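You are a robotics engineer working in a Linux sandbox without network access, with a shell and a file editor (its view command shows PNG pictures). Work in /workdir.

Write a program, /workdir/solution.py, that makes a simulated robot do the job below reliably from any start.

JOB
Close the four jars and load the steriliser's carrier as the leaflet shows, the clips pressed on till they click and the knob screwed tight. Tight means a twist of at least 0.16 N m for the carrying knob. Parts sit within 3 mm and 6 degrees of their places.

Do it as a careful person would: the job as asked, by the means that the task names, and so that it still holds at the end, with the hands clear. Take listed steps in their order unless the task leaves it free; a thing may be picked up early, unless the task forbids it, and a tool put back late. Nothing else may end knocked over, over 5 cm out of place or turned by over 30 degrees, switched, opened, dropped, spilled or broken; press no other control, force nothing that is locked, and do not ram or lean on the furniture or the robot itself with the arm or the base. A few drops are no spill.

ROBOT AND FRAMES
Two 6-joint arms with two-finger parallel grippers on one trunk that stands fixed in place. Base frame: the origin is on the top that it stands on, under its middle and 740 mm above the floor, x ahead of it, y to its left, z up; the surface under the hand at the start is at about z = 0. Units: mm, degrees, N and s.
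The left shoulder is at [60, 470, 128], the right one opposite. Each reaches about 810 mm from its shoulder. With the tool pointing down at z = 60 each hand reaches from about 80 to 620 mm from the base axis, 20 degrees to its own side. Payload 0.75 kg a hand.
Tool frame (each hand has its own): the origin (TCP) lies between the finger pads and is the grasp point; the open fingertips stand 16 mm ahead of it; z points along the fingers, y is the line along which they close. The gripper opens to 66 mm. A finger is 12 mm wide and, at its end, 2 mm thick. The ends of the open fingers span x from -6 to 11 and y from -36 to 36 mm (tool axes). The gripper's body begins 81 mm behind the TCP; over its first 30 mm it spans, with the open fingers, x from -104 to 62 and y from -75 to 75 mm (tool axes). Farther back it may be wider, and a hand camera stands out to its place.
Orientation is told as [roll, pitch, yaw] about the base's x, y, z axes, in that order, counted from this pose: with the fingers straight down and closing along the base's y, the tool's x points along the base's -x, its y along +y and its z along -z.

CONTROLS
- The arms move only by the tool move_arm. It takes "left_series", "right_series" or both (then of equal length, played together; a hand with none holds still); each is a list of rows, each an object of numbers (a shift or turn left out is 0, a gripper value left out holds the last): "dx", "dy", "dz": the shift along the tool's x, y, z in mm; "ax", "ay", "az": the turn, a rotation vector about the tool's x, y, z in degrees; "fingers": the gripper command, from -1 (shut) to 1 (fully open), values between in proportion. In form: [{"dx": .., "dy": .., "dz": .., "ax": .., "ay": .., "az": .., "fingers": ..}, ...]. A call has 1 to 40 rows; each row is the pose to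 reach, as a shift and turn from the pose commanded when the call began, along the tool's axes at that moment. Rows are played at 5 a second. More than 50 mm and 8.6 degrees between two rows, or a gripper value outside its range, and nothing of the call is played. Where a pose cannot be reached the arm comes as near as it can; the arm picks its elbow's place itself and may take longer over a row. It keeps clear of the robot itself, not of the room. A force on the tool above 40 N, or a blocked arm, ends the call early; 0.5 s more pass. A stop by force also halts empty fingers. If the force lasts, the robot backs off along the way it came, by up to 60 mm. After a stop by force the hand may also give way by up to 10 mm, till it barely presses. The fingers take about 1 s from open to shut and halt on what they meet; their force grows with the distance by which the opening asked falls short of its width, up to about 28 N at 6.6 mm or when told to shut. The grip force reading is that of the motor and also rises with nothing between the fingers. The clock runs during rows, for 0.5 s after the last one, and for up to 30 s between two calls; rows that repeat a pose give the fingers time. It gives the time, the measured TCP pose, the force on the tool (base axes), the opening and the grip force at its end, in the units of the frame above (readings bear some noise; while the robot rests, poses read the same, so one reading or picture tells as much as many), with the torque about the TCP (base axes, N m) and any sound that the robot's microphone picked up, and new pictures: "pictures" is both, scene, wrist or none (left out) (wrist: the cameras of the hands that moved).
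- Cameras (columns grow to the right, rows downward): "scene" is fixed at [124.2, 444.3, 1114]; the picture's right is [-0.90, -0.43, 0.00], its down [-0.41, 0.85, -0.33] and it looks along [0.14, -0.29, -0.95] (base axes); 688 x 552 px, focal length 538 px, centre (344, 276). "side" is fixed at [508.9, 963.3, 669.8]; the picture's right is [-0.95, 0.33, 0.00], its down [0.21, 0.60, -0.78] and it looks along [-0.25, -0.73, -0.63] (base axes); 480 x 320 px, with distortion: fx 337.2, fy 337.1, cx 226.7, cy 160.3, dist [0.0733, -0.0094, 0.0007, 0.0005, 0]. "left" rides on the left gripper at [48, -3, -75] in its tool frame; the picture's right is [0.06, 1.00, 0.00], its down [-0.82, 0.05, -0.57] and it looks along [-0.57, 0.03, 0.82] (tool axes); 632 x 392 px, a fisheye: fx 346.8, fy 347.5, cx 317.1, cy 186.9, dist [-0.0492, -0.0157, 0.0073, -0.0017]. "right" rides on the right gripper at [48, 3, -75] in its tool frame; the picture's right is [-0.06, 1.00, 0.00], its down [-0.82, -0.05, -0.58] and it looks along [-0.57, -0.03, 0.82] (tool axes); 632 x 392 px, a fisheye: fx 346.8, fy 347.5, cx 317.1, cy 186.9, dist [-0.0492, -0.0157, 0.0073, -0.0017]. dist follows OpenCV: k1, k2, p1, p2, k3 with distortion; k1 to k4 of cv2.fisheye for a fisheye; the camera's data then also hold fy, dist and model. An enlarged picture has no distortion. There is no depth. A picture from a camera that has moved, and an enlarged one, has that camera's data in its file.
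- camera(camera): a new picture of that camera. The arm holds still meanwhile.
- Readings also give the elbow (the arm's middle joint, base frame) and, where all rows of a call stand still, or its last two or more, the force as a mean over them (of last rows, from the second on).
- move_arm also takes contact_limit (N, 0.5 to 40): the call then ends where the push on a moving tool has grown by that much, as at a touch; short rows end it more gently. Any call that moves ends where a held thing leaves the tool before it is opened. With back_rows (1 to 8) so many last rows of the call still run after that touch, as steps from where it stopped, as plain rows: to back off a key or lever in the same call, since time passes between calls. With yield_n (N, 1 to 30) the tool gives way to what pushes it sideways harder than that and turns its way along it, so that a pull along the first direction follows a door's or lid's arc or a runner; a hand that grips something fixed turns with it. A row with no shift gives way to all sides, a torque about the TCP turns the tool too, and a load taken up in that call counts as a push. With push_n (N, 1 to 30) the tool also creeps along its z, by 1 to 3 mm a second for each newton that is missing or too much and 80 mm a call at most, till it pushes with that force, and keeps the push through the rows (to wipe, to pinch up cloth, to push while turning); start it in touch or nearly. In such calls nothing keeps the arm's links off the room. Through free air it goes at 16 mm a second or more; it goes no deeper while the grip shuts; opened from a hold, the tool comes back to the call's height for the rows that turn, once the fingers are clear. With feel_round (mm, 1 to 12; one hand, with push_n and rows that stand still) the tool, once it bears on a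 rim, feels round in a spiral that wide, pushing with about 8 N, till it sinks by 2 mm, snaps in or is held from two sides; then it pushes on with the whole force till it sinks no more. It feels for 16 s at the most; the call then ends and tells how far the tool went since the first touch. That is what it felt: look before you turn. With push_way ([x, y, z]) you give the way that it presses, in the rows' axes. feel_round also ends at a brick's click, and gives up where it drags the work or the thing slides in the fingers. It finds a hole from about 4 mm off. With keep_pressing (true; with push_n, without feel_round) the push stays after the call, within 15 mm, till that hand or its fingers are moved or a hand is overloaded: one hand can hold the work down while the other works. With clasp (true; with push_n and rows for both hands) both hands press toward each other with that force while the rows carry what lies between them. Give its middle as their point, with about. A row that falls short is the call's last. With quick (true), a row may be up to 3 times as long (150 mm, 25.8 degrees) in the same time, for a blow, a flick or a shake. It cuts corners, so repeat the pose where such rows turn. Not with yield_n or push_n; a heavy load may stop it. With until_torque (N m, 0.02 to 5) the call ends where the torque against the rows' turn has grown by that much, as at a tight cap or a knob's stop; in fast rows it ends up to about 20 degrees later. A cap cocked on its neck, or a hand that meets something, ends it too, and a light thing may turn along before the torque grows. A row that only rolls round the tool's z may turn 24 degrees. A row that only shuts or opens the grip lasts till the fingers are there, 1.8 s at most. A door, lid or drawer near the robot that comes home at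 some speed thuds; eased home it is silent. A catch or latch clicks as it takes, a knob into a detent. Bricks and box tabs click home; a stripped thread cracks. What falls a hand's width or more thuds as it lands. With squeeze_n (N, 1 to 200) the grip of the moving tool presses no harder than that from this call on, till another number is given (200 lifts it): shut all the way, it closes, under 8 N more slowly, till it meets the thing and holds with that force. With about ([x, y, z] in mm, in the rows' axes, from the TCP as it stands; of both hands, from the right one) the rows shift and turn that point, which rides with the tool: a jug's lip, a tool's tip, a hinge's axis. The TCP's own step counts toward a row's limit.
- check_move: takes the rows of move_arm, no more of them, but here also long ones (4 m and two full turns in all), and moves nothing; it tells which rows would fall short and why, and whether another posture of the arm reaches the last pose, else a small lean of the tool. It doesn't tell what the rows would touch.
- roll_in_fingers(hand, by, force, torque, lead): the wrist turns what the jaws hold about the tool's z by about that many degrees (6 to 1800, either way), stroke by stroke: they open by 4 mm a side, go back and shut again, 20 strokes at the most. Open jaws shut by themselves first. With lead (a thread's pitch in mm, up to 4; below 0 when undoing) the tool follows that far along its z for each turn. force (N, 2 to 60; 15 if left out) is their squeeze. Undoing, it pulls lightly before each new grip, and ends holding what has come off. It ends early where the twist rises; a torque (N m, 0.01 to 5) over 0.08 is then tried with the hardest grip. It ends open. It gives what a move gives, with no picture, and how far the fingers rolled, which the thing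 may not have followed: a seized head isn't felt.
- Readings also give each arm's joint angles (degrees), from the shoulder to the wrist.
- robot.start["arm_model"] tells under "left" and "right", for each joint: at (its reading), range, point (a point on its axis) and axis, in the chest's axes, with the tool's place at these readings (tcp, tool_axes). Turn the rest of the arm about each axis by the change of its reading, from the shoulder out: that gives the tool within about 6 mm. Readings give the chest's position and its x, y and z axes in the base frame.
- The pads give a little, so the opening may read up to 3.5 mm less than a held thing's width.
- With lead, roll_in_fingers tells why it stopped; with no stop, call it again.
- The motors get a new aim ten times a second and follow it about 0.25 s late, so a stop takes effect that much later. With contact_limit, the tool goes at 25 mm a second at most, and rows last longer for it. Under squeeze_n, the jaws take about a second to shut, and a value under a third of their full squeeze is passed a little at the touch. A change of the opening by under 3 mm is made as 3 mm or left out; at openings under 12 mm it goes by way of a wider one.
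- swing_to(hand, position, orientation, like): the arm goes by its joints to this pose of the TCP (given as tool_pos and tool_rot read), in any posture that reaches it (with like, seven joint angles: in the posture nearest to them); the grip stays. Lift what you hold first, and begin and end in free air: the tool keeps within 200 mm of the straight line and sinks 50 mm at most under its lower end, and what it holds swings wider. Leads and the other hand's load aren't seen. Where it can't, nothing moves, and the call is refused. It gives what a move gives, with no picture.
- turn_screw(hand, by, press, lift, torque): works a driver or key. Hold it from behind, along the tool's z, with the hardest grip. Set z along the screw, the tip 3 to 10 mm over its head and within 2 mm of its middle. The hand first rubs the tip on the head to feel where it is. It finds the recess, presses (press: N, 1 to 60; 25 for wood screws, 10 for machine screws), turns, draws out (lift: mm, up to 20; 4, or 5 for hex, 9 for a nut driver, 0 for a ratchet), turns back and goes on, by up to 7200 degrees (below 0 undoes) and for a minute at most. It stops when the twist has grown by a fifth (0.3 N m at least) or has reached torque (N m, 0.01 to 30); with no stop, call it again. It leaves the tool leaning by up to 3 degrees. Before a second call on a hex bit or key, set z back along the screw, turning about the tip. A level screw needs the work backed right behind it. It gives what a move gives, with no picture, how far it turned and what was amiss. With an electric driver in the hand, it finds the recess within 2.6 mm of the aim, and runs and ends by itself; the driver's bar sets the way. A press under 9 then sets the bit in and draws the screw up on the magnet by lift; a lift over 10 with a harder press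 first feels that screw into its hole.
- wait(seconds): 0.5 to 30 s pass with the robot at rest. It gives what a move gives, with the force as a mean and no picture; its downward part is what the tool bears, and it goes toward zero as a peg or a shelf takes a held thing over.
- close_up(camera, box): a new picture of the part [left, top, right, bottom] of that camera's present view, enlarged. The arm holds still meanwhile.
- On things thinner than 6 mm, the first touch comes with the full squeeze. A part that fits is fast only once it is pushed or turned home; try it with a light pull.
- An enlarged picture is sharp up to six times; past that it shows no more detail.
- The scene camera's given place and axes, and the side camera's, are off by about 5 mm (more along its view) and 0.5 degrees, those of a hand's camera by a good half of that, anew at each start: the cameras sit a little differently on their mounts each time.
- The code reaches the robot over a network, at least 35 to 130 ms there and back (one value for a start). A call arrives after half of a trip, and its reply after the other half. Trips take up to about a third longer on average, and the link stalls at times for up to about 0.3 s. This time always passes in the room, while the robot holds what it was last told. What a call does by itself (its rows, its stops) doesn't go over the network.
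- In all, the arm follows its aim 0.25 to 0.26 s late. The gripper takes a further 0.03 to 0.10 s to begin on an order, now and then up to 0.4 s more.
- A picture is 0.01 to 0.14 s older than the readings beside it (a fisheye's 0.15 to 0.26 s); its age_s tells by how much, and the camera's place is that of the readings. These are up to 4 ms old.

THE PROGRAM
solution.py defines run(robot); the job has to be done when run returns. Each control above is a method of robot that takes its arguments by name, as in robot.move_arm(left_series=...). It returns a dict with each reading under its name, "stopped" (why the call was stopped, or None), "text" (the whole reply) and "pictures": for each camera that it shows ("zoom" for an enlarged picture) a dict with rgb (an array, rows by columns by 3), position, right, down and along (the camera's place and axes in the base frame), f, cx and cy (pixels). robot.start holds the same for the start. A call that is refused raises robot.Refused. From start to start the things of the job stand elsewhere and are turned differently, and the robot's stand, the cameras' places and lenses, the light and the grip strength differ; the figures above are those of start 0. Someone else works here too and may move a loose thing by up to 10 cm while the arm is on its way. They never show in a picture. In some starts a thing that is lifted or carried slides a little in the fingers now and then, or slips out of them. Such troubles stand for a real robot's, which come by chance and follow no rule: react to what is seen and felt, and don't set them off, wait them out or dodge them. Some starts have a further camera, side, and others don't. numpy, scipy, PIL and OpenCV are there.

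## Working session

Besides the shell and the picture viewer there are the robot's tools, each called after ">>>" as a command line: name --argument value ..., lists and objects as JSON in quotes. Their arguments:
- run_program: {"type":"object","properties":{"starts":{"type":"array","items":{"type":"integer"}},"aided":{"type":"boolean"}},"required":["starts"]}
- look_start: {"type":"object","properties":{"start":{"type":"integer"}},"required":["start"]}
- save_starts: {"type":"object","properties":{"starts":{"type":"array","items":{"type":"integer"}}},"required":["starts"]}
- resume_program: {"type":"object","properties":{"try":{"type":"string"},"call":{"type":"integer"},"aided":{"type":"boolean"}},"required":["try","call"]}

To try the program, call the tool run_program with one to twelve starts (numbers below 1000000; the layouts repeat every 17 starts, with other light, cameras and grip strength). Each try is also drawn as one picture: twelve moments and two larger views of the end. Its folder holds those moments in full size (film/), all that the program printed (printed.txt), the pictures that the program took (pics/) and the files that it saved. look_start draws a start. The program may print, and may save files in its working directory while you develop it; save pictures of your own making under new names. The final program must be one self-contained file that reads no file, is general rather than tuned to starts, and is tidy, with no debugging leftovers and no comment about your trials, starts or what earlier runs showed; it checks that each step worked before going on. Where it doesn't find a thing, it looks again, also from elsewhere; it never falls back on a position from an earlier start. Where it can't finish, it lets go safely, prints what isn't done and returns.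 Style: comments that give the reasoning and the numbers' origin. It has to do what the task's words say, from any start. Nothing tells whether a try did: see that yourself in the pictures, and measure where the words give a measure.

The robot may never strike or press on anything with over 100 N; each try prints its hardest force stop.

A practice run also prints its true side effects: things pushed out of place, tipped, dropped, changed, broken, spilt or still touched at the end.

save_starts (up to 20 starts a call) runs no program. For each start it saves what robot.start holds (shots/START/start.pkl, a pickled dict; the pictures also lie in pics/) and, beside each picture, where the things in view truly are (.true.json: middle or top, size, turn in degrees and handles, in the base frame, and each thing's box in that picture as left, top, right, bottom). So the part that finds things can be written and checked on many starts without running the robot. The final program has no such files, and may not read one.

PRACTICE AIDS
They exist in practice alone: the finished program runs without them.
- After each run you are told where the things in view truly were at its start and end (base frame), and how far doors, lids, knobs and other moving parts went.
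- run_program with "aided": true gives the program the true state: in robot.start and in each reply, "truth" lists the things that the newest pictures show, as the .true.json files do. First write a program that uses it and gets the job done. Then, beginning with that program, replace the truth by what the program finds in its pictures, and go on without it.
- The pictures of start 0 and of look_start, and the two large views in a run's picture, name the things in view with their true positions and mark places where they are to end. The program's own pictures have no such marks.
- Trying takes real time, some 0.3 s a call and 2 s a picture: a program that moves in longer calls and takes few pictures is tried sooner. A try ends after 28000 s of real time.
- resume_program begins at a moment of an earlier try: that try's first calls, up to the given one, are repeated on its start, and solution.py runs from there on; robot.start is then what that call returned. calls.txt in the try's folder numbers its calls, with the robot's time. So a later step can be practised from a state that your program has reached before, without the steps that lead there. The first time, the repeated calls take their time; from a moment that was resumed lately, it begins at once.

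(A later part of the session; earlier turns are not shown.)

```bash
cd /workdir; cat src/g_find.py src/h_bench.py
```

```text
# ---------------------------------------------------------------------------------------------
# Finding things anywhere on the table
# ---------------------------------------------------------------------------------------------
# Colour proposes places, and the fit of the edges decides. Colours are first balanced so that the
# table has this one, which takes out each camera's cast and brightness.
TABLE_COLOUR = np.array([122.0, 138.0, 144.0])
PLAN_STEP = 2.0
PLAN_X, PLAN_Y = np.arange(-60, 860, PLAN_STEP), np.arange(-780, 780, PLAN_STEP)


def close_to(values, wanted, width):
    return np.exp(-0.5 * ((values - wanted) / width) ** 2)


def has_hue(wanted, width):
    def cue(colours):
        hue, saturation, _ = cv2.split(cv2.cvtColor(colours, cv2.COLOR_RGB2HSV))
        return close_to(wrap(hue - wanted), 0, width) * np.clip((saturation - 0.12) / 0.3, 0, 1)
    return cue


def has_tint(red, blue, width):
    """For pale things: red and blue are given as parts of green."""
    def cue(colours):
        r, g, b = cv2.split(colours + 4)
        return close_to(r / g, red, width) * close_to(b / g, blue, width)
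    return cue


def is_bright(colours):
    return np.clip((brightness(colours) - 148) / 25, 0, 1)


def is_dark(colours):
    return np.clip((100 - colours.mean(-1)) / 35, 0, 1)


def is_rough(colours):
    """Bare steel mirrors the table's colour, and shows only by its glints and shadows."""
    smooth = cv2.medianBlur(colours.clip(0, 255).astype(np.uint8), 21)
    return np.clip(length(colours - smooth) / 30 - 0.3, 0, 1)


class Kind:
    """What the things of one sort look like, and how they may rest on the table.

    cue rates colours, and patch is the ring (inner radius, outer radius, height) that it fills.
    rests are pairs of a pose over that patch's middle and the turns that look different there.
    A thing counts as seen when its cue and its edges reach the two numbers in enough.
    """

    def __init__(self, name, count, shape, cue, patch, rests, enough, spread=12, step=2):
        self.name, self.count, self.shape, self.cue, self.patch = name, count, shape, cue, patch
        self.rests, self.enough, self.spread, self.step = rests, enough, spread, step
        self.points = np.vstack([[0, 0, 0], shape.edges[:, POINT]])


UPRIGHT = (np.eye(4), [0])
ANY_TURN = np.arange(0, 360, 8)
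# The flange is wider than the body, so a jar on its side lifts its mouth by 2 degrees.
JAR_ON_SIDE = (shift(0, 0, 27.2) @ turn("y", 87.8) @ shift(0, 0, -40), ANY_TURN)
CLIP_ON_SIDE = (shift(0, 0, 7) @ turn("x", 90) @ shift(0, 0, 6), ANY_TURN)
CLIP_ON_LEGS = (shift(0, 0, 23.4), ANY_TURN[ANY_TURN < 180])
WOOD = has_hue(33, 12)

LEAFLET = Kind("leaflet", 1, LEAFLET_SHAPE, is_bright, (0, 210, 60),
               [(shift(-70), np.arange(-15, 16, 3))], (0.1, 0.4), spread=112, step=8)
CARRIER = Kind("carrier", 1, CARRIER_SHAPE, has_tint(1.02, 0.98, 0.05), (0, 105, 16),
               [(np.eye(4), np.arange(0, 90, 3))], (0.3, 0.5))
STAND = Kind("stand", 1, stand_shape(), WOOD, (0, 40, 25), [(np.eye(4), np.arange(0, 90, 6))], (0.6, 0.6))
SEAL = Kind("seal", 4, seal_shape(), has_hue(16, 9), (22, 29, 20), [(shift(0, 0, 16), ANY_TURN)], (0.35, 0.6))
RACK = Kind("rack", 1, RACK_SHAPE, WOOD, (0, 170, 6), [(np.eye(4), np.arange(0, 180, 4))], (0.06, 0.5),
            spread=96, step=8)
JARS = [Kind(name + " jar", 1, JAR_SHAPE, has_hue(hue, width), (0, 25, 45), [UPRIGHT, JAR_ON_SIDE], (0.25, 0.35))
        for name, hue, width in (("cherry", 358, 14), ("bean", 100, 22), ("mirabelle", 47, 10), ("damson", 275, 25))]
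LID = Kind("lid", 4, LID_SHAPE, has_tint(0.92, 0.95, 0.04), (0, 28, 12), [UPRIGHT], (0.25, 0.6))
KNOB = Kind("knob", 1, KNOB_SHAPE, is_dark, (0, 18, 28), [UPRIGHT], (0.6, 0.55))
THERMOMETER = Kind("thermometer", 1, THERMOMETER_SHAPE, has_hue(4, 12), (0, 9, 185), [(shift(0, 0, 6), [0])],
                   (0.4, 0.5))
CLIP = Kind("clip", 4, clip_shape(), is_rough, (0, 34, 7), [CLIP_ON_SIDE, CLIP_ON_LEGS], (0.19, 0.57))
# Big and plain things come first, since what they cover is left out when looking for the rest.
KINDS = [CARRIER, LEAFLET, STAND, SEAL, RACK, *JARS, LID, KNOB, THERMOMETER, CLIP]


class Thing:
    def __init__(self, kind, pose):
        self.kind, self.pose = kind, pose

    @property
    def points(self):
        return apply(self.pose, self.kind.points)

    @property
    def middle(self):
        return (self.points.min(0) + self.points.max(0)) / 2

    def shape_from(self, eye):
        if self.kind is THERMOMETER and (self.pose[2, 3] > 40 or lean(self.pose) > 45):
            return BARE_THERMOMETER_SHAPE
        end_on = abs(unit(eye - self.middle) @ self.pose[:3, 2]) > 0.75
        return FLANGE_SHAPE if self.kind in JARS and end_on else self.kind.shape

    def blocks(self):
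        yaw, top = bearing(self.pose[:3, 0]), self.points[:, 2].max()
        if self.kind is CARRIER:
            (x, y, _), tube = apply(self.pose, [[0, 0, 0], [0, TUBE_Y, 0]])
            return [block(x, y, RING_TOP, 107), block(x, y, WASHER_TOP, 9), block(x, y, STUD_TOP, 4),
                    block(*tube[:2], TUBE_TOP, 11.2)]
        if self.kind is LEAFLET:    # steps that cover its slope and its back leg
            return [block(*apply(self.pose, [[150 + front / 2, 0, 0]])[0, :2], (front + 15) * 1.73, 0,
                          (150 - front / 2, 212), yaw) for front in range(0, 150, 15)]
        if self.kind in (*JARS, LID, KNOB, THERMOMETER) and lean(self.pose) < 10:
            return [block(*self.middle[:2], top, np.ptp(self.points[:, 0]) / 2)]
        centre, size, angle = cv2.minAreaRect(self.points[:, :2].astype(np.float32))
        return [block(*centre, 16 if self.kind is RACK else top, 0, np.divide(size, 2), angle)]


def plan_view(view, height):
    """The balanced colours on a level plane, seen from above, and where the picture shows them."""
    def make():
        pixels = view.pixels(grid(PLAN_X, PLAN_Y, [height])).reshape(len(PLAN_X), len(PLAN_Y), 2)
        soft = view.layer("soft", lambda: cv2.GaussianBlur(view.colours, (0, 0), 1.0))
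        colours, shown = cv2.remap(soft, pixels.astype(np.float32), None, cv2.INTER_LINEAR), view.shows(pixels)
        middle = shown & (np.abs(PLAN_X - 330) < 280)[:, None] & (np.abs(PLAN_Y) < 580)
        bluer = colours[middle] if middle.any() else TABLE_COLOUR[None]
        bluer = bluer[bluer[:, 2] - bluer[:, 0] >= np.median(bluer[:, 2] - bluer[:, 0])]
        return (colours * TABLE_COLOUR / np.median(bluer, 0)).astype(np.float32), shown, pixels
    return view.layer(("plan", height), make)


def off_table(view):
    """For each place of the plan, how far it lies beyond the table's edge; below 0 on the table."""
    def make():
        colours, shown, _ = plan_view(view, 0)
        bare = shown & (has_tint(0.887, 1.042, 0.05)(colours) > 0.3) & (colours[..., 1] > 80)
        wide = cv2.morphologyEx(bare.astype(np.uint8), cv2.MORPH_OPEN, np.ones((13, 13)))
        outline = np.zeros_like(wide)
        if wide.any():
            cv2.fillConvexPoly(outline, cv2.convexHull(cv2.findNonZero(wide)), 1)
        beyond = PLAN_STEP * (ndimage.distance_transform_edt(1 - outline) - ndimage.distance_transform_edt(outline))
        robot = np.min([beside(PLAN_X[:, None], PLAN_Y, part) for part in ROBOT_BLOCKS], 0)
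        return np.where(robot > 5, beyond, np.inf)
    return view.layer("table", make)


def search(kind, view, others):
    """The things of this kind that the view may show beside the others, the surest first."""
    inner, outer, height = kind.patch
    colours, _, pixels = plan_view(view, height)
    cover = view.at(view.pose)
    for other in others:
        if (kind, other.kind) not in ((SEAL, RACK), (RACK, SEAL), (THERMOMETER, STAND), (STAND, THERMOMETER)):
            cover.hide(other.points, 4 * view.scale(other.pose))
    span = np.arange(-(outer + 20) // PLAN_STEP, (outer + 20) // PLAN_STEP + 1) * PLAN_STEP
    radius = np.hypot(span[:, None], span)
    patch = (radius >= inner) & (radius <= outer)
    round_it = (radius < inner - 6) | (np.abs(radius - outer - 12) < 6)
    # A tall thing may lean out over the edge, while the floor's pattern would pass for low ones.
    cue, free = kind.cue(colours).astype(np.float32), cover.shows(pixels) & (off_table(view) < min(20, 3 * height - 30))
    rating = (cv2.filter2D(cue * free, -1, patch / patch.sum())
              - cv2.filter2D(cue * free, -1, round_it / round_it.sum())) * free
    peaks = np.argwhere((rating == ndimage.maximum_filter(rating, outer)) & (rating > kind.enough[0]))
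    found = []
    for i, j in peaks[np.argsort(-rating[tuple(peaks.T)])][:3 * kind.count]:
        fits = [locate(kind.shape, cover, shift(PLAN_X[i], PLAN_Y[j]) @ turn("z", turns) @ rest,
                       [3 * kind.step, 3 * kind.step, 6, 0.4, 0.4, 10], kind.spread, kind.step)
                for rest, turns in kind.rests]
        best = np.argmax([fit.score + 0.08 * (fit is fits[0]) for fit in fits])
        # Its height is better known from how it rests than from its size in the picture.
        fit, sight = fits[best], fits[best].pose[:3, 3] - view.eye
        thing = Thing(kind, shift(*(sight * (kind.rests[best][0][2, 3] - fit.pose[2, 3]) / sight[2])) @ fit.pose)
        thing.sureness = fit.score + 0.3 * rating[i, j]
        thing.cue, thing.score, thing.seen = rating[i, j], fit.score, fit.seen  # DEV
        thing.margin = fit.score - kind.enough[1] if fit.seen > 0.45 else -1
        found.append(thing)
    view.layers = {"table": off_table(view)}      # the others are large, and few are needed twice
    found.sort(key=lambda thing: (thing.margin < 0, -thing.sureness))
    return [thing for i, thing in enumerate(found)
            if all(length(thing.middle - better.middle) > 25 for better in found[:i])]


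# ---------------------------------------------------------------------------------------------
# What stands where, and where the arms truly are
# ---------------------------------------------------------------------------------------------

OPEN_HAND = hand_balls(FULL_OPENING)
FOLDED = [-35, 112, 0, 103, 0]      # shoulder to wrist, with the fingertips 260 mm above the table
FAR_WALL = block(1000, 0, 2000, 0, (150, 2000))


def levelled(pose):
    """The pose set upright on the table."""
    return shift(*pose[:2, 3]) @ turn("z", bearing(pose[:3, 0]))


def viewpoints(arm, point, distances, slants, blocks):
    """The postures from which the hand camera sees the point, just beyond the fingertips."""
    around, slant, roll, distance = grid(np.arange(0, 360, 30), slants, np.arange(0, 360, 45), distances).T
    cameras = (shift(*point) @ turn("z", around) @ turn("y", slant) @ turn("z", roll)
               @ shift(0, 0, distance) @ turn("x", 169))
    postures = arm.solve(cameras @ inverse(arm.mount))
    postures = postures[arm.allows(postures) & (np.abs(postures[:, 3]) < 70) & (postures[:, 4] > 25)]
    return postures[arm_clearance(arm, postures, OPEN_HAND, blocks) > 30]


class Calibration:
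    """Finds an arm's errors from hand pictures of its own fingers and of the empty carrier."""

    VIEWS = 9
    MODEL_ERROR = [0.25, 0.25, 0.25, 0.05, 0.05, 0.05]  # what the chain leaves unexplained

    def __init__(self, arm, carrier):
        self.arm, self.carrier = arm, carrier
        self.doubt = np.diag(arm.SPREAD)    # its columns are the ways in which the errors may be off
        self.fingers = None

    @staticmethod
    def sighting(view, fit, floor):
        """A fit as the camera sees it, and the matrix that turns a miss into standard deviations."""
        axes = np.kron(np.eye(2), view.pose[:3, :3])
        covariance = np.linalg.inv(axes.T @ fit.weight @ axes + 1e-4 * np.eye(6)) + np.diag(np.square(floor))
        return inverse(view.pose) @ fit.pose, np.linalg.cholesky(np.linalg.inv(covariance)).T

    def best_postures(self, blocks):
        """Pick, one by one, the views that tell the most about the errors."""
        arm = self.arm
        postures = viewpoints(arm, self.carrier[:3, 3] + [0, 0, 30], [260, 330], [10, 25, 40], blocks)
        seen = [inverse(arm.camera(postures, arm.errors + 0.01 * way)) @ self.carrier for way in (0, *self.doubt)]
        slopes = np.stack([gap(pose, seen[0]) / 0.01 / self.MODEL_ERROR for pose in seen[1:]], -1)
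        gains, known, chosen = np.swapaxes(slopes, 1, 2) @ slopes, np.eye(24), []
        for _ in range(self.VIEWS):
            chosen.append(np.argmax(np.linalg.slogdet(known + gains)[1]))
            known = known + gains[chosen[-1]]
            gains[chosen[-1]] = 0
        return sorted(postures[chosen], key=lambda joints: joints[5])

    def see_fingers(self, views):
        arm = self.arm
        views = [view.at(arm.mount) for view in views]
        for view in views:
            view.hidden = np.zeros_like(view.hidden)
        fit = Fit(finger_shape(FULL_OPENING), views, np.eye(4), about(arm.mount[:3, 3], np.eye(4), arm.SPREAD[arm.MOUNT]),
                  widths=(25, 18, 12, 8, 6, 4, 3, 2, 1.5, 1.5))
        if fit.score < 0.6:
            raise Trouble(f"the {arm.side} camera does not make out its fingers")
        self.fingers = self.sighting(views[0], fit, [0.1] * 6)

    def see_carrier(self, joints, view):
        """The carrier as this view shows it, searched for wherever the errors may yet put it."""
        view = view.at(self.arm.camera(joints))
        errors = self.arm.errors + np.random.default_rng(0).normal(size=(80, 24)) @ self.doubt.T
        guesses = view.pose @ inverse(self.arm.camera(joints, errors)) @ self.carrier
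        loose, across = [20, 20, 20, 3, 3, 3], view.pose[:3, :3]
        fit = locate(CARRIER_SHAPE, view, guesses, loose, 12, 3, across)
        closer = [nudge(fit.pose, [*(depth * across[:, 2]), 0, 0, 0]) for depth in (0, -3, 3, -6, 6)]
        fit = locate(CARRIER_SHAPE, view, closer, loose, 4, 1, across, keep=2)
        log('cal',self.arm.side,round(fit.score,2),round(fit.seen,2))  # DEV
        return [(joints, *self.sighting(view, fit, self.MODEL_ERROR))] if fit.score > 0.74 else []

    def solve(self, sightings):
        """Fit the errors to the sightings, and tell how many of these agree with the result."""
        arm = self.arm
        joints, seen, scales = map(np.array, zip(*sightings))

        def misses(amounts):
            errors = arm.USUAL + arm.SPREAD * amounts
            carrier = scales @ gap(inverse(arm.camera(joints, errors)) @ self.carrier, seen)[..., None]
            fingers = self.fingers[1] @ gap(inverse(nudge(arm.mount, errors[arm.MOUNT])), self.fingers[0])
            return np.concatenate([carrier.ravel(), fingers, amounts])

        result = optimize.least_squares(misses, (arm.errors - arm.USUAL) / arm.SPREAD, loss="soft_l1", f_scale=2)
        arm.errors = arm.USUAL + arm.SPREAD * result.x
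        self.doubt = arm.SPREAD[:, None] * np.linalg.cholesky(np.linalg.inv(result.jac.T @ result.jac))
        log('cal miss',length(result.fun[:-30].reshape(-1, 6)))  # DEV
        return np.sum(length(result.fun[:-30].reshape(-1, 6)) < 8)

    def run(self, blocks):
        arm, shots, sightings = self.arm, [], []
        outline = apply(self.carrier, np.vstack([grid([-88, 88], [-88, 88], [0]), [0, 0, STUD_TOP]]))
        for posture in self.best_postures(blocks):
            arm.go(route(arm, posture, OPEN_HAND, blocks))
            shots.append((arm.joints, arm.picture(outline, 35)))
        self.see_fingers([arm.lens] + [view for _, view in shots[::2]])
        for shot in shots:
            sightings += self.see_carrier(*shot)
            if sightings:
                self.solve(sightings)
        # The first views were searched with little to go by, so all are looked at once more.
        sightings = [sighting for shot in shots for sighting in self.see_carrier(*shot)]
        if len(sightings) < 7 or self.solve(sightings) < 7:
            raise Trouble(f"the {arm.side} camera's views of the carrier do not agree")


class Bench:
    """The arms, the scene camera and all that is known about the things on the table."""

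    def __init__(self, robot):
        self.robot = robot
        self.arms = [Arm(robot, "left"), Arm(robot, "right")]
        self.scene = View(robot.start["pictures"]["scene"])
        self.things = []
        self.parked = set()
        self.lost = []          # things that were not where they were thought to be
        self.searched = False

    def all(self, *kinds):
        return [thing for thing in self.things if thing.kind in kinds]

    def blocks(self, *leave_out):
        # Until the tall things have been found, they may stand anywhere.
        known = self.searched or self.all(THERMOMETER) and self.all(LEAFLET)
        unknown = [] if known else [block(400, 0, 195, 0, (300, 700))]
        return [*ROBOT_BLOCKS, FAR_WALL, *unknown,
                *(part for thing in self.things if thing not in leave_out for part in thing.blocks())]

    def bulk(self, arm):
        """The balls that ride with this hand, and the blocks that they have to keep clear of."""
        return hand_balls(arm.opening), self.blocks()

    def go_by_joints(self, arm, posture):
        arm.go(route(arm, posture, *self.bulk(arm)))

    def go_to(self, arm, tool):
        self.go_by_joints(arm, arm.solve(tool))

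    # ----- clearing the view

    def park(self, arm, waist=90):
        """Fold the arm over its foot and swing it aside, out of the other's way and the camera's."""
        waist = np.copysign(waist, SHOULDERS[arm.side][1, 3])
        if arm not in self.parked:
            self.go_by_joints(arm, np.array([arm.joints[0], *FOLDED]))
        if abs(arm.joints[0] - waist) > 5:
            arm.go([[arm.joints[0], *FOLDED], [waist, *FOLDED]])
        self.parked.add(arm)

    def clear_view(self):
        """Swing the arms behind the table, where they hide the least from the scene camera."""
        for arm in sorted(self.arms, key=lambda arm: arm in self.parked):
            self.park(arm, 155)
            arm.go([[arm.joints[0], -15, 100, 0, 95, 0]])

    def use(self, arm):
        """Only one arm works at a time, so that the two never meet."""
        for other in set(self.arms) - self.parked - {arm}:
            self.park(other)
        if arm in self.parked:
            arm.go([[arm.joints[0], *FOLDED], [0, *FOLDED]])
            self.parked.remove(arm)

    # ----- the scene camera

    def without_robot(self, view):
        view.hide(grid([-45, 45], [-45, 45], [0, 60]), 2)
        for arm in self.arms:
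            upper, fore, tool = arm.links(arm.joints)
            for link, corners in ((SHOULDERS[arm.side], grid([-75, 75], [-75, 75], [-128, -40])),
                                  (SHOULDERS[arm.side] @ turn("z", 45), grid([-80, 80], [-80, 80], [-128])),
                                  (upper, grid([-25, 25], [-40, 40], [0, 300])),
                                  (upper, grid([-20, 90], [-50, 50], [265, 335])),
                                  (fore, grid([0, 300], [-25, 25], [-25, 25])),
                                  (tool, grid([-100, 55], [-25, 25], [-135, -80])),
                                  (tool, grid([-30, 30], [-70, 70], [-200, -60])),
                                  (tool, grid([-15, 15], [-1, 1], [-60, 16]) * [1, arm.opening / 2 + 10, 1])):
                view.hide(apply(link, corners), 2)
        return view

    def close_up(self, points):
        box = self.scene.box_round(points, 8, self.scene.size[0] / self.scene.size[1])
        shot = self.robot.close_up(camera="scene", box=box)["pictures"]["zoom"]
        return self.without_robot(View(shot).at(self.scene.pose))

    def overview(self):
        """The scene picture three times enlarged, pieced together from nine close-ups."""
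        whole = self.robot.camera(camera="scene")["pictures"]["scene"]
        (width, height), centre = self.scene.size, 3 * self.scene.centre
        canvas = np.zeros((3 * height, 3 * width, 3), np.uint8)
        for left, top in itertools.product(*(np.linspace(0, size * 2 // 3, 3, dtype=int) for size in (width, height))):
            box = [int(v) for v in (left, top, min(width, left + width // 3 + 1), top + height // 3)]
            tile = View(self.robot.close_up(camera="scene", box=box)["pictures"]["zoom"])
            # Each close-up has its own exposure, which would leave edges at the seams.
            gain = whole["rgb"][box[1]:box[3], box[0]:box[2]].mean() / tile.rgb.mean()
            zoom = 3 * self.scene.focal[0] / tile.focal[0]
            cv2.warpAffine((tile.rgb * gain).clip(0, 255).astype(np.uint8),
                           np.column_stack([zoom * np.eye(2), centre - zoom * tile.centre]),
                           canvas.shape[1::-1], canvas, cv2.INTER_LINEAR, cv2.BORDER_TRANSPARENT)
        view = View(dict(whole, rgb=canvas, f=3 * self.scene.focal[0], fy=3 * self.scene.focal[1], cx=centre[0], cy=centre[1]))
        SAVE.setdefault('overviews',[]).append(pack(self.without_robot(view.at(self.scene.pose))))  # DEV
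        return self.without_robot(view.at(self.scene.pose))

    def measure_carrier(self, rough):
        """The empty carrier's exact pose. Since it stands level, it also shows the scene camera's error."""
        view = self.close_up(rough.points)
        fit = locate(CARRIER_SHAPE, view, [nudge(rough.pose, [0, 0, z, 0, 0, yaw])
                                           for z in (0, -8, 8) for yaw in (0, -2, 2)], [8, 8, 10, 0.7, 0.7, 5], 4, 0.8)
        # Only the tube tells one quarter turn from another.
        fit = max((Fit(CARRIER_SHAPE, [view], fit.pose @ turn("z", quarter), [2, 2, 5, 0.5, 0.5, 2])
                   for quarter in (0, 90, 180, 270)), key=lambda fit: fit.score)
        log('scene carrier',to_six(fit.pose),fit.score)  # DEV
        if fit.score < 0.7:
            raise Trouble("the carrier is not clearly seen")
        self.scene.pose = levelled(fit.pose) @ inverse(fit.pose) @ self.scene.pose
        return Thing(CARRIER, levelled(fit.pose))

    # ----- finding everything

    def missing(self):
        return [kind for kind in KINDS if len(self.all(kind)) < kind.count]

    def add_from(self, view):
        """Take up the missing things that the view shows, and tell where else they may be."""
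        hints = []
        for kind in self.missing():
            found = search(kind, view, self.things)
            # What has been lost more than once at one place is likely a shadow or a glint.
            for thing in found:
                losses = sum(lost.kind is kind and length(lost.middle - thing.middle) < 12 for lost in self.lost)
                thing.margin -= 0.12 * max(0, losses - 1)
            found = sorted(found, key=lambda thing: thing.margin < 0)[:kind.count - len(self.all(kind))]
            log('  found',kind.name,['%s %.2f/%.2f'%(t.middle.round(),t.cue,t.score) for t in found])  # DEV
            self.things += [thing for thing in found if thing.margin >= 0]
            hints += [thing.middle for thing in found if thing.margin < 0]
        return hints

    def look_around(self, spots, kinds):
        """Search with the hand cameras, spot by spot, till none of these kinds is missing."""
        for spot in spots:
            if not set(kinds) & set(self.missing()):
                break
            self.searched = False
            for arm in sorted(self.arms, key=lambda arm: length(SHOULDERS[arm.side][:3, 3] - spot)):
                postures = viewpoints(arm, spot, [330, 400], [0, 15, 30], self.blocks())
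                if len(postures):
                    self.use(arm)
                    steepest = np.argmax(unit(arm.camera(postures)[:, :3, 3] - spot)[:, 2] - np.abs(postures[:, 5]) / 2000)
                    self.go_by_joints(arm, postures[steepest])
                    view = arm.picture()
                    SAVE.setdefault('looks',[]).append(pack(view))  # DEV
                    self.add_from(view)
                    log('look_around',spot,[k.name for k in self.missing()])  # DEV
                    break
        self.searched = True

    def spots_to_search(self, view):
        """Take up what the scene camera shows. Then its hints come first, then where it saw least."""
        spots = grid([120, 330, 540], np.arange(-600, 601, 200), [0])
        blind = ndimage.uniform_filter(1.0 - plan_view(view, 0)[1], 100)
        blind = blind[np.searchsorted(PLAN_X, spots[:, 0]), np.searchsorted(PLAN_Y, spots[:, 1])]
        return [*self.add_from(view), *spots[np.argsort(-blind)]]

    def survey(self, kinds, hints=()):
        """Look for missing things: close by, then with the scene camera, then all over the table."""
        self.look_around(hints, kinds)
        if set(kinds) & set(self.missing()):
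            self.clear_view()
            self.look_around(self.spots_to_search(self.overview()), kinds)

    def set_up(self):
        """Find the things and calibrate both arms."""
        self.clear_view()
        view = self.overview()
        rough = search(CARRIER, view, [])
        if not rough:
            raise Trouble("the carrier is not seen")
        self.things, self.searched = [self.measure_carrier(rough[0])], False
        view = view.at(self.scene.pose)
        view.layers = {}
        spots = self.spots_to_search(view)
        log('missing',[k.name for k in self.missing()])  # DEV
        for arm in self.arms:
            self.use(arm)
            Calibration(arm, self.things[0].pose).run(self.blocks())
        self.look_around(spots, KINDS)
        snap(self);[log(t.kind.name,to_six(t.pose)) for t in self.things]  # DEV
```

```bash
cd /workdir; cat src/i_plan.py; cat dev/rec.py
```

```text
# ---------------------------------------------------------------------------------------------
# Ways to hold each thing, and which of them the arms can use
# ---------------------------------------------------------------------------------------------

UP = np.array([0.0, 0.0, 1.0])
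TIP, TIP_HALF = np.array([3.25, 0.0, 16.0]), 5.0    # the middle and half width of the fingertips' edge


class Grip:
    """The tool's pose on a thing and the width that it meets there.

    Its cost is added to a plan's; some grips only serve to shift a thing, not to seat it. With
    others the fingers are in the way, and the thing has to drop the last millimetres. A light,
    thin part may be met askew, by any of the angles in skews: the closing fingers turn it straight.
    """

    def __init__(self, pose, width, cost=0.0, seats=True, drop=0.0, skews=(0,)):
        self.pose, self.width, self.cost, self.seats, self.drop, self.skews = pose, width, cost, seats, drop, skews
        self.opening = min(FULL_OPENING, width + 13 + max(skews) / 10)

    def swivelled(self, poses, skew):
        """The thing's poses, turned about the upright through the fingertips."""
        tips = np.moveaxis(apply(poses @ self.pose, [TIP])[..., 0, :], -1, 0)
        return shift(*tips) @ turn("z", skew) @ shift(*-tips) @ poses


def pinch(height, tilt, depth=0.0):
    """Fingers that close along y and reach depth beyond the point at this height on the z axis.

    They lean by tilt; above 0 the camera is on the upper side.
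    """
    return shift(0, 0, height) @ turn("y", 180 + tilt) @ shift(0, 0, depth) @ shift(*-TIP)


def pinch_above(floor, tilt):
    """A pinch for low things: the tip's lower corner is at floor, 3 mm beyond the z axis at most."""
    sin, cos = np.sin(np.radians(tilt)), np.cos(np.radians(tilt))
    return shift(-np.clip(tilt / 10, -2, 2) * cos, 0, floor + TIP_HALF * abs(sin)) @ pinch(0, tilt)


def touch(height, tilt):
    """Fingertips that press, with their lower corners, on a level at this height."""
    sin, cos = np.sin(np.radians(tilt)), np.cos(np.radians(tilt))
    return shift(-np.sign(tilt) * TIP_HALF * cos) @ pinch(height + TIP_HALF * abs(sin), tilt)


def seal_grips():
    """A ring squashes when it is gripped across, so it is taken by its tab or by its wall."""
    # The camera is on the ring's side of the tab, and the hand leans away from the ring if at all.
    grips = [Grip(shift(35.5 + tilt / 40) @ pinch_above(-0.5, tilt), 10) for tilt in (0, 10, 20, 30, 40)]
    # At the wall, the inner finger comes down on the jar's lip, which stands 4 mm above the seat.
    return grips + [Grip(turn("z", around) @ shift(25.85) @ turn("z", side) @ pinch_above(1.5, tilt), 5.5, 0.5, drop=2.5)
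                    for around in range(30, 360, 30) for side in (90, -90) for tilt in (0, 15, -15, 30, -30)]


def clip_grips():
    sides = turn("z", [0, 180])     # the camera may be on either side
    # By the ends of the block, 3 mm from the bar. At 45 degrees this takes a lying clip and stands it up.
    grips = []
    for angle in (0, 20, 45, 60):
        sin, cos = np.sin(np.radians(angle)), np.cos(np.radians(angle))
        tip = shift(0, -min(angle / 22, 5.5 - TIP_HALF * cos), 4 + TIP_HALF * sin) @ turn("z", 90)
        grips += [Grip(tip @ side @ pinch(0, tilt), 26.2, 0.2, tilt >= -20, skews=(0, 10, -10))
                  for side, tilt in zip(sides, (angle, -angle))]
    tilts = (0, 15, -15, 30, -30, 42, -45)
    # Standing, by the sides of the block.
    grips += [Grip(pinch_above(2, tilt), 14) for tilt in tilts]
    # Lying, across the bar and the block, or from the open side by a leg.
    lying, skews = turn("x", -90), (0, 15, -15, 30, -30)
    grips += [Grip(lying @ shift(0, -5.2) @ side @ pinch_above(-5, tilt), 10.4, 0, False, skews=skews)
              for side in sides for tilt in tilts]
    grips += [Grip(lying @ shift(x, 13) @ turn("z", 90) @ side @ pinch_above(-5, way * tilt), 3.5, 0.6, False, skews=skews)
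              for x in (-31.5, 31.5) for side, way in zip(sides, (1, -1)) for tilt in (30, 42, 52)]
    return grips


class Handling:
    """How a kind of thing is moved.

    turns are those about its z axis after which it is the same. It first meets its seat at the
    height mouth above it, and may be set down on the way in the poses of rests.
    """

    def __init__(self, grips, turns, mouth, rests):
        self.grips, self.turns, self.mouth, self.rests = grips, turn("z", turns), mouth, rests
        self.lift = mouth + 10      # so far it is lifted straight out of a place


ROUND, TILTS = np.arange(0, 360, 15), (0, 10, -10, 20, -20, 30, -30, 40, -40)
YAWS = turn("z", np.arange(0, 360, 30))
JAR_HANDLING = Handling(
    # It hangs plumb from its flange. A lying jar is held at its middle, where its weight has no lever.
    [Grip(pinch(74.5, tilt, 10), 57.2) for tilt in TILTS]
    + [Grip(pinch(42, tilt, 10), 51.4, 0.3, False) for tilt in (45, -45, -60, 90, -90)],
    ROUND, RING_TOP - SEAT_LEVEL, [np.eye(4)])
HANDLING = {
    **{kind: JAR_HANDLING for kind in JARS},
    SEAL: Handling(seal_grips(), [0], 4, YAWS),
    # The tips stay above the underside of the rim, which comes to lie on the seal.
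    LID: Handling([Grip(pinch_above(8, tilt), 57) for tilt in (*TILTS, -50)], ROUND, 7, [np.eye(4)]),
    CLIP: Handling(clip_grips(), [0, 180], 23.4, [*(YAWS @ CLIP_ON_SIDE[0]), *(YAWS[:6] @ CLIP_ON_LEGS[0])]),
    # The wrist's roll turns the knob, so the tool's axis runs through it and leans as little as it can.
    KNOB: Handling([Grip(shift(0, 0, 26) @ turn("y", 180 + tilt), 36, min(abs(tilt) / 25, 0.8), abs(tilt) <= 20)
                    for tilt in (*TILTS, 3, -3, 6, -6, 15, -15, -52)], ROUND, STUD_TOP - WASHER_TOP, [np.eye(4)]),
    THERMOMETER: Handling([Grip(pinch(176, tilt, 6), 16.6, 0.3) for tilt in (0, 25, -25)]
                          + [Grip(pinch(150, tilt, 8), 14.6, 0.5 * (tilt < 0) - 0.3 * (tilt / 40) ** 2)
                             for tilt in (45, 60, 75, -45, -60, -75)], ROUND, TUBE_TOP - SEAT_LEVEL, []),
}
BACK_OFF = shift(0, 0, -28)     # this far back along the fingers, the open hand is clear of any thing


def posture_cost(arm, tools):
    """How awkward these tool poses are for the arm. The risk of one more move counts as 1."""
    joints = arm.solve(tools)
    _, _, elbow, forearm, wrist, roll = np.moveaxis(joints, -1, 0)
    room = np.minimum(elbow - JOINT_LOW[2], np.min(np.minimum(joints - JOINT_LOW, JOINT_HIGH - joints), -1))
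    cost = (0.3 * ((180 - lean(tools)) / 40) ** 2 + 0.4 * np.exp(-np.abs(room) / 6)
            + 0.15 * (forearm / 90) ** 2 + 0.04 * (roll / 160) ** 2 + 0.3 * np.exp(-np.abs(wrist - JOINT_LOW[4]) / 15))
    return np.where(room > 0, cost, np.inf)


def stance_cost(arm, tools, opening, lift, blocks=None):
    """The cost of taking or leaving a thing with the tool at these poses, all of one grip."""
    cost = np.maximum(posture_cost(arm, tools), posture_cost(arm, shift(0, 0, lift) @ tools))
    able = np.isfinite(cost)
    if blocks is not None and able.any():
        # The fingertips may come right down to what the thing lies on, hence the 3 mm.
        passed = shift(0, 0, 3) @ np.array([tools[able], tools[able] @ BACK_OFF, shift(0, 0, lift) @ tools[able]])
        joints = arm.solve(passed)
        gaps = arm_clearance(arm, joints, hand_balls(opening), blocks, 20).min(0)
        crowding = 0.5 * np.exp(-arm_clearance(arm, joints[0], hand_balls(opening)[24:], blocks, 20).clip(0) / 6)
        cost[able] += np.where((gaps > 1.5) & arm.allows(joints[1]), crowding, np.inf)
    return cost


def turn_costs(arm, handling, grip, poses, blocks, picking=False):
    """The cost of a grip for each of its skews, each of a thing's poses and each of its turns."""
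    return np.array([stance_cost(arm, grip.swivelled(poses[:, None] @ handling.turns, skew) @ grip.pose,
                                 grip.opening, handling.lift, blocks) + grip.cost / 2 + abs(skew) / 40
                     for skew in (grip.skews if picking else [0])])


def grip_costs(arms, handling, poses, blocks=None, picking=False):
    """For each of a thing's poses, each arm and each grip, the cost at the best of its turns."""
    return np.moveaxis([[turn_costs(arm, handling, grip, poses, blocks, picking).min((0, 2))
                         for grip in handling.grips] for arm in arms], 2, 0)


def best_turn(arm, thing, grip, pose, blocks, picking=False):
    """Of the poses in which the thing is the same, the one that suits the arm best, and the skew."""
    handling = HANDLING[thing.kind]
    costs = turn_costs(arm, handling, grip, pose[None], blocks, picking)[:, 0]
    if not np.isfinite(costs.min()):
        raise Trouble(f"the {arm.side} hand has no room for the {thing.kind.name}")
    skew, best = np.unravel_index(costs.argmin(), costs.shape)
    return pose @ handling.turns[best], grip.skews[skew]


def free_spots(blocks):
    """Places on the table with room for any of the things and the fingers, and how crowded they are."""
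    spots = grid(np.arange(110, 540, 40), np.arange(-440, 441, 40), [0])
    room = beside(spots[:, :1], spots[:, 1:2], np.array(blocks).T).min(1)
    return spots[room > 55], 0.6 * np.exp(-(room[room > 55] - 55) / 25)


def plan(arms, thing, seat, blocks, seat_blocks, failures):
    """The first move of the cheapest way to a seat: arm, grip, and where to (None for the seat).

    Where no one grip will do, the thing is set down on the table on the way, up to three times.
    Obstacles are checked only at those stops that the cheapest way comes to use. failures holds
    the pairs of arm and grip that have gone wrong; others get their turn first.
    """
    handling = HANDLING[thing.kind]
    poses = np.array([thing.pose, seat])
    costs = np.vstack([grip_costs(arms, handling, poses[:1], blocks, picking=True),
                       1.5 * grip_costs(arms, handling, poses[1:], seat_blocks)])
    costs[1] += [0 if grip.seats else np.inf for grip in handling.grips]
    costs += [[0.2 * failures.count((arm, grip)) ** 2 for grip in handling.grips] for arm in arms]
    crowding = np.zeros(2)
    if np.min(costs[0] + costs[1]) > 1 and len(handling.rests):
        spots, crowded = free_spots(blocks)
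        stops = (shift(*spots.T)[:, None] @ np.array(handling.rests)).reshape(-1, 4, 4)
        poses, costs = np.vstack([poses, stops]), np.vstack([costs, grip_costs(arms, handling, stops) + 0.05])
        costs[2:] += np.tile(clear_of_table(handling), (len(spots), 1))[:, None]
        crowding = np.append(crowding, np.repeat(crowded, len(handling.rests)))
    unchecked = np.isfinite(costs) & (np.arange(len(poses)) > 1)[:, None, None]
    while True:
        remaining = np.where(np.arange(len(poses)) == 1, 0, np.inf)
        for _ in range(4):
            onward = costs + (remaining + crowding)[:, None, None]
            totals = 1 + costs + onward.min(0)
            remaining = np.minimum(remaining, totals.min((1, 2)))
        if not np.isfinite(remaining[0]):
            raise Trouble(f"no arm can bring the {thing.kind.name} to its place")
        way, moves = [0], []
        while way[-1] != 1:
            moves.append(np.unravel_index(totals[way[-1]].argmin(), totals.shape[1:]))
            way.append(onward[:, moves[-1][0], moves[-1][1]].argmin())
        doubtful = [(a, g, stop) for (a, g), *ends in zip(moves, way, way[1:]) for stop in ends if unchecked[stop, a, g]]
        if not doubtful:
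            log('plan',[(arms[a].side,int(g),round(180-float(lean(poses[n]@handling.grips[g].pose))),poses[n][:2,3].round().tolist()) for (a,g),n in zip(moves,way[1:])],round(remaining[0],2))  # DEV
            return arms[moves[0][0]], handling.grips[moves[0][1]], None if way[1] == 1 else poses[way[1]]
        for a, g, stop in doubtful:
            # Checking the next best stops along with it takes hardly longer.
            batch = np.append(np.argsort(np.where(unchecked[:, a, g], onward[:, a, g], np.inf))[:25], stop)
            batch = batch[unchecked[batch, a, g]]
            if len(batch):
                costs[batch, a, g] = turn_costs(arms[a], handling, handling.grips[g], poses[batch], blocks)[0].min(1)
                unchecked[batch, a, g] = False


def clear_of_table(handling):
    """For each rest and grip, 0 if the hand stays above the table and else an endless cost."""
    tools = shift(0, 0, 3) @ np.array(handling.rests)[:, None] @ handling.turns
    return np.transpose([np.where(clearance(carried(tools @ grip.pose, hand_balls(grip.opening)), []).max(1) > 1.5,
                                  0, np.inf) for grip in handling.grips])




# ---- development harness (not part of the solution)
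import pickle as _pk, time as _tm, traceback as _tb
np.set_printoptions(suppress=True,precision=2,linewidth=220)
def _strip(r):
    if not isinstance(r,dict): return r
    r=dict(r)
    if r.get('pictures'): r['pictures']={k:{a:b for a,b in v.items() if a!='rgb'} for k,v in r['pictures'].items()}
    return r
class _Rec:
    def __init__(s,robot):
        s._r=robot;s.start=robot.start;s.Refused=robot.Refused;s.calls=[];s.truth=robot.start.get('truth')
    def __getattr__(s,name):
        f=getattr(s._r,name)
        def g(**k):
            try: r=f(**k)
            except s.Refused as e:
                s.calls.append((name,k,('refused',str(e))));log('REFUSED',name,str(e)[:300]);raise
            s.calls.append((name,k,_strip(r)))
            if r.get('truth'): s.truth=r['truth']
            return r
        return g
_out=None;_rec=None;_t0=_tm.time();SAVE={}
def log(*a):
    global _out
    if _out is None: _out=open('out.txt','w')
    print(f'[{len(_rec.calls)+_base if _rec else 0}]',*a,file=_out,flush=True)
def show(view,shape,pose,pillars=(),tag=''):
    im=view.rgb.copy();e,c,fr=shape.outline(view,pose,pillars)
    for u,f in zip(view.pixels(apply(pose,e[:,:3])),fr):
        if np.all(np.abs(u)<5000): cv2.circle(im,(int(u[0]*8),int(u[1]*8)),10 if f else 6,(255,0,255) if f else (0,255,255),-1,cv2.LINE_AA,3)
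    cv2.putText(im,f'{len(_rec.calls)+_base} {tag}',(5,30),0,1,(255,255,0),2)
    global _n;_n+=1
    cv2.imwrite(f'v{len(_rec.calls)+_base:04d}_{_n:03d}.jpg',im[...,::-1])
    SAVE.setdefault('views',[]).append((len(_rec.calls)+_base,pack(view),pose,pillars))
def pack(view): return dict(view.__dict__,layers={},rgb=cv2.imencode('.png',view.rgb)[1],hidden=np.packbits(view.hidden))
_n=0;_base=0
def snap(job):
    K={id(k):k.name for k in KINDS};T={id(t):i for i,t in enumerate(job.things)}
    class P(_pk.Pickler):
        def persistent_id(s,o):
            if isinstance(o,Kind): return ('kind',o.name)
            if isinstance(o,_Rec): return ('robot',)
            if isinstance(o,Handling): return ('handling',next(k.name for k in HANDLING if HANDLING[k] is o))
            if isinstance(o,type) and o.__name__ in globals() and globals()[o.__name__] is o: return ('class',o.__name__)
        def reducer_override(s,o):
            if type(o).__name__ in('Arm','View','Thing','Lead','Job','Hands','Seat','Grip','Load'): return (object.__new__,(type(o),),{k:v for k,v in o.__dict__.items() if k!='layers'})
            return NotImplemented
    with open(f's{len(_rec.calls)+_base:04d}.snap','wb') as f: P(f).dump(job)
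def restore(run,call):
    global _base;_base=call
    class U(_pk.Unpickler):
        def persistent_load(s,p): return _rec if p[0]=='robot' else globals()[p[1]] if p[0]=='class' else (lambda k:HANDLING[k] if p[0]=='handling' else k)(next(k for k in KINDS if k.name==p[1]))
    job=U(open(f'/workdir/runs/{run}/s{call:04d}.snap','rb')).load()
    for v in [job.scene]+[a.lens for a in job.arms]: v.layers={}
    return job
def truth(name,near):
    ts=[t for t in (_rec.truth or []) if name.split()[-1] in t['name']]
    if ts: t=min(ts,key=lambda t:length(np.array(t['centre'])-near));log('   truth',t['name'],t['centre'],t['yaw'],t['tilt'],t['foot_top_z'])
_run=run
def run(robot):
    global _rec
    _rec=_Rec(robot)
    try: _run(_rec)
    except Exception:
        log(_tb.format_exc());print(_tb.format_exc()[-400:])
    finally:
        log('real time',round(_tm.time()-_t0),'cpu',round(_tm.process_time()))
        _pk.dump((_strip(robot.start),_rec.calls,SAVE),open('rec.pkl','wb'))
_fresh=_run
def _run(robot):
    if robot.start['t']<1: return _fresh(robot)
    import glob
    for run_,call in RESUME:
        b=restore(run_,call)
        if abs(max(a.reply['t'] for a in b.arms)-robot.start['t'])<12: break
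    else: raise RuntimeError('no snap %s'%robot.start['t'])
    for a in b.arms: a.__dict__.setdefault('sides',None)
    b.move=None
    if 'resumed' in globals(): return resumed(b)
    try_to(b.work);b.withdraw();print(b.undone())
```

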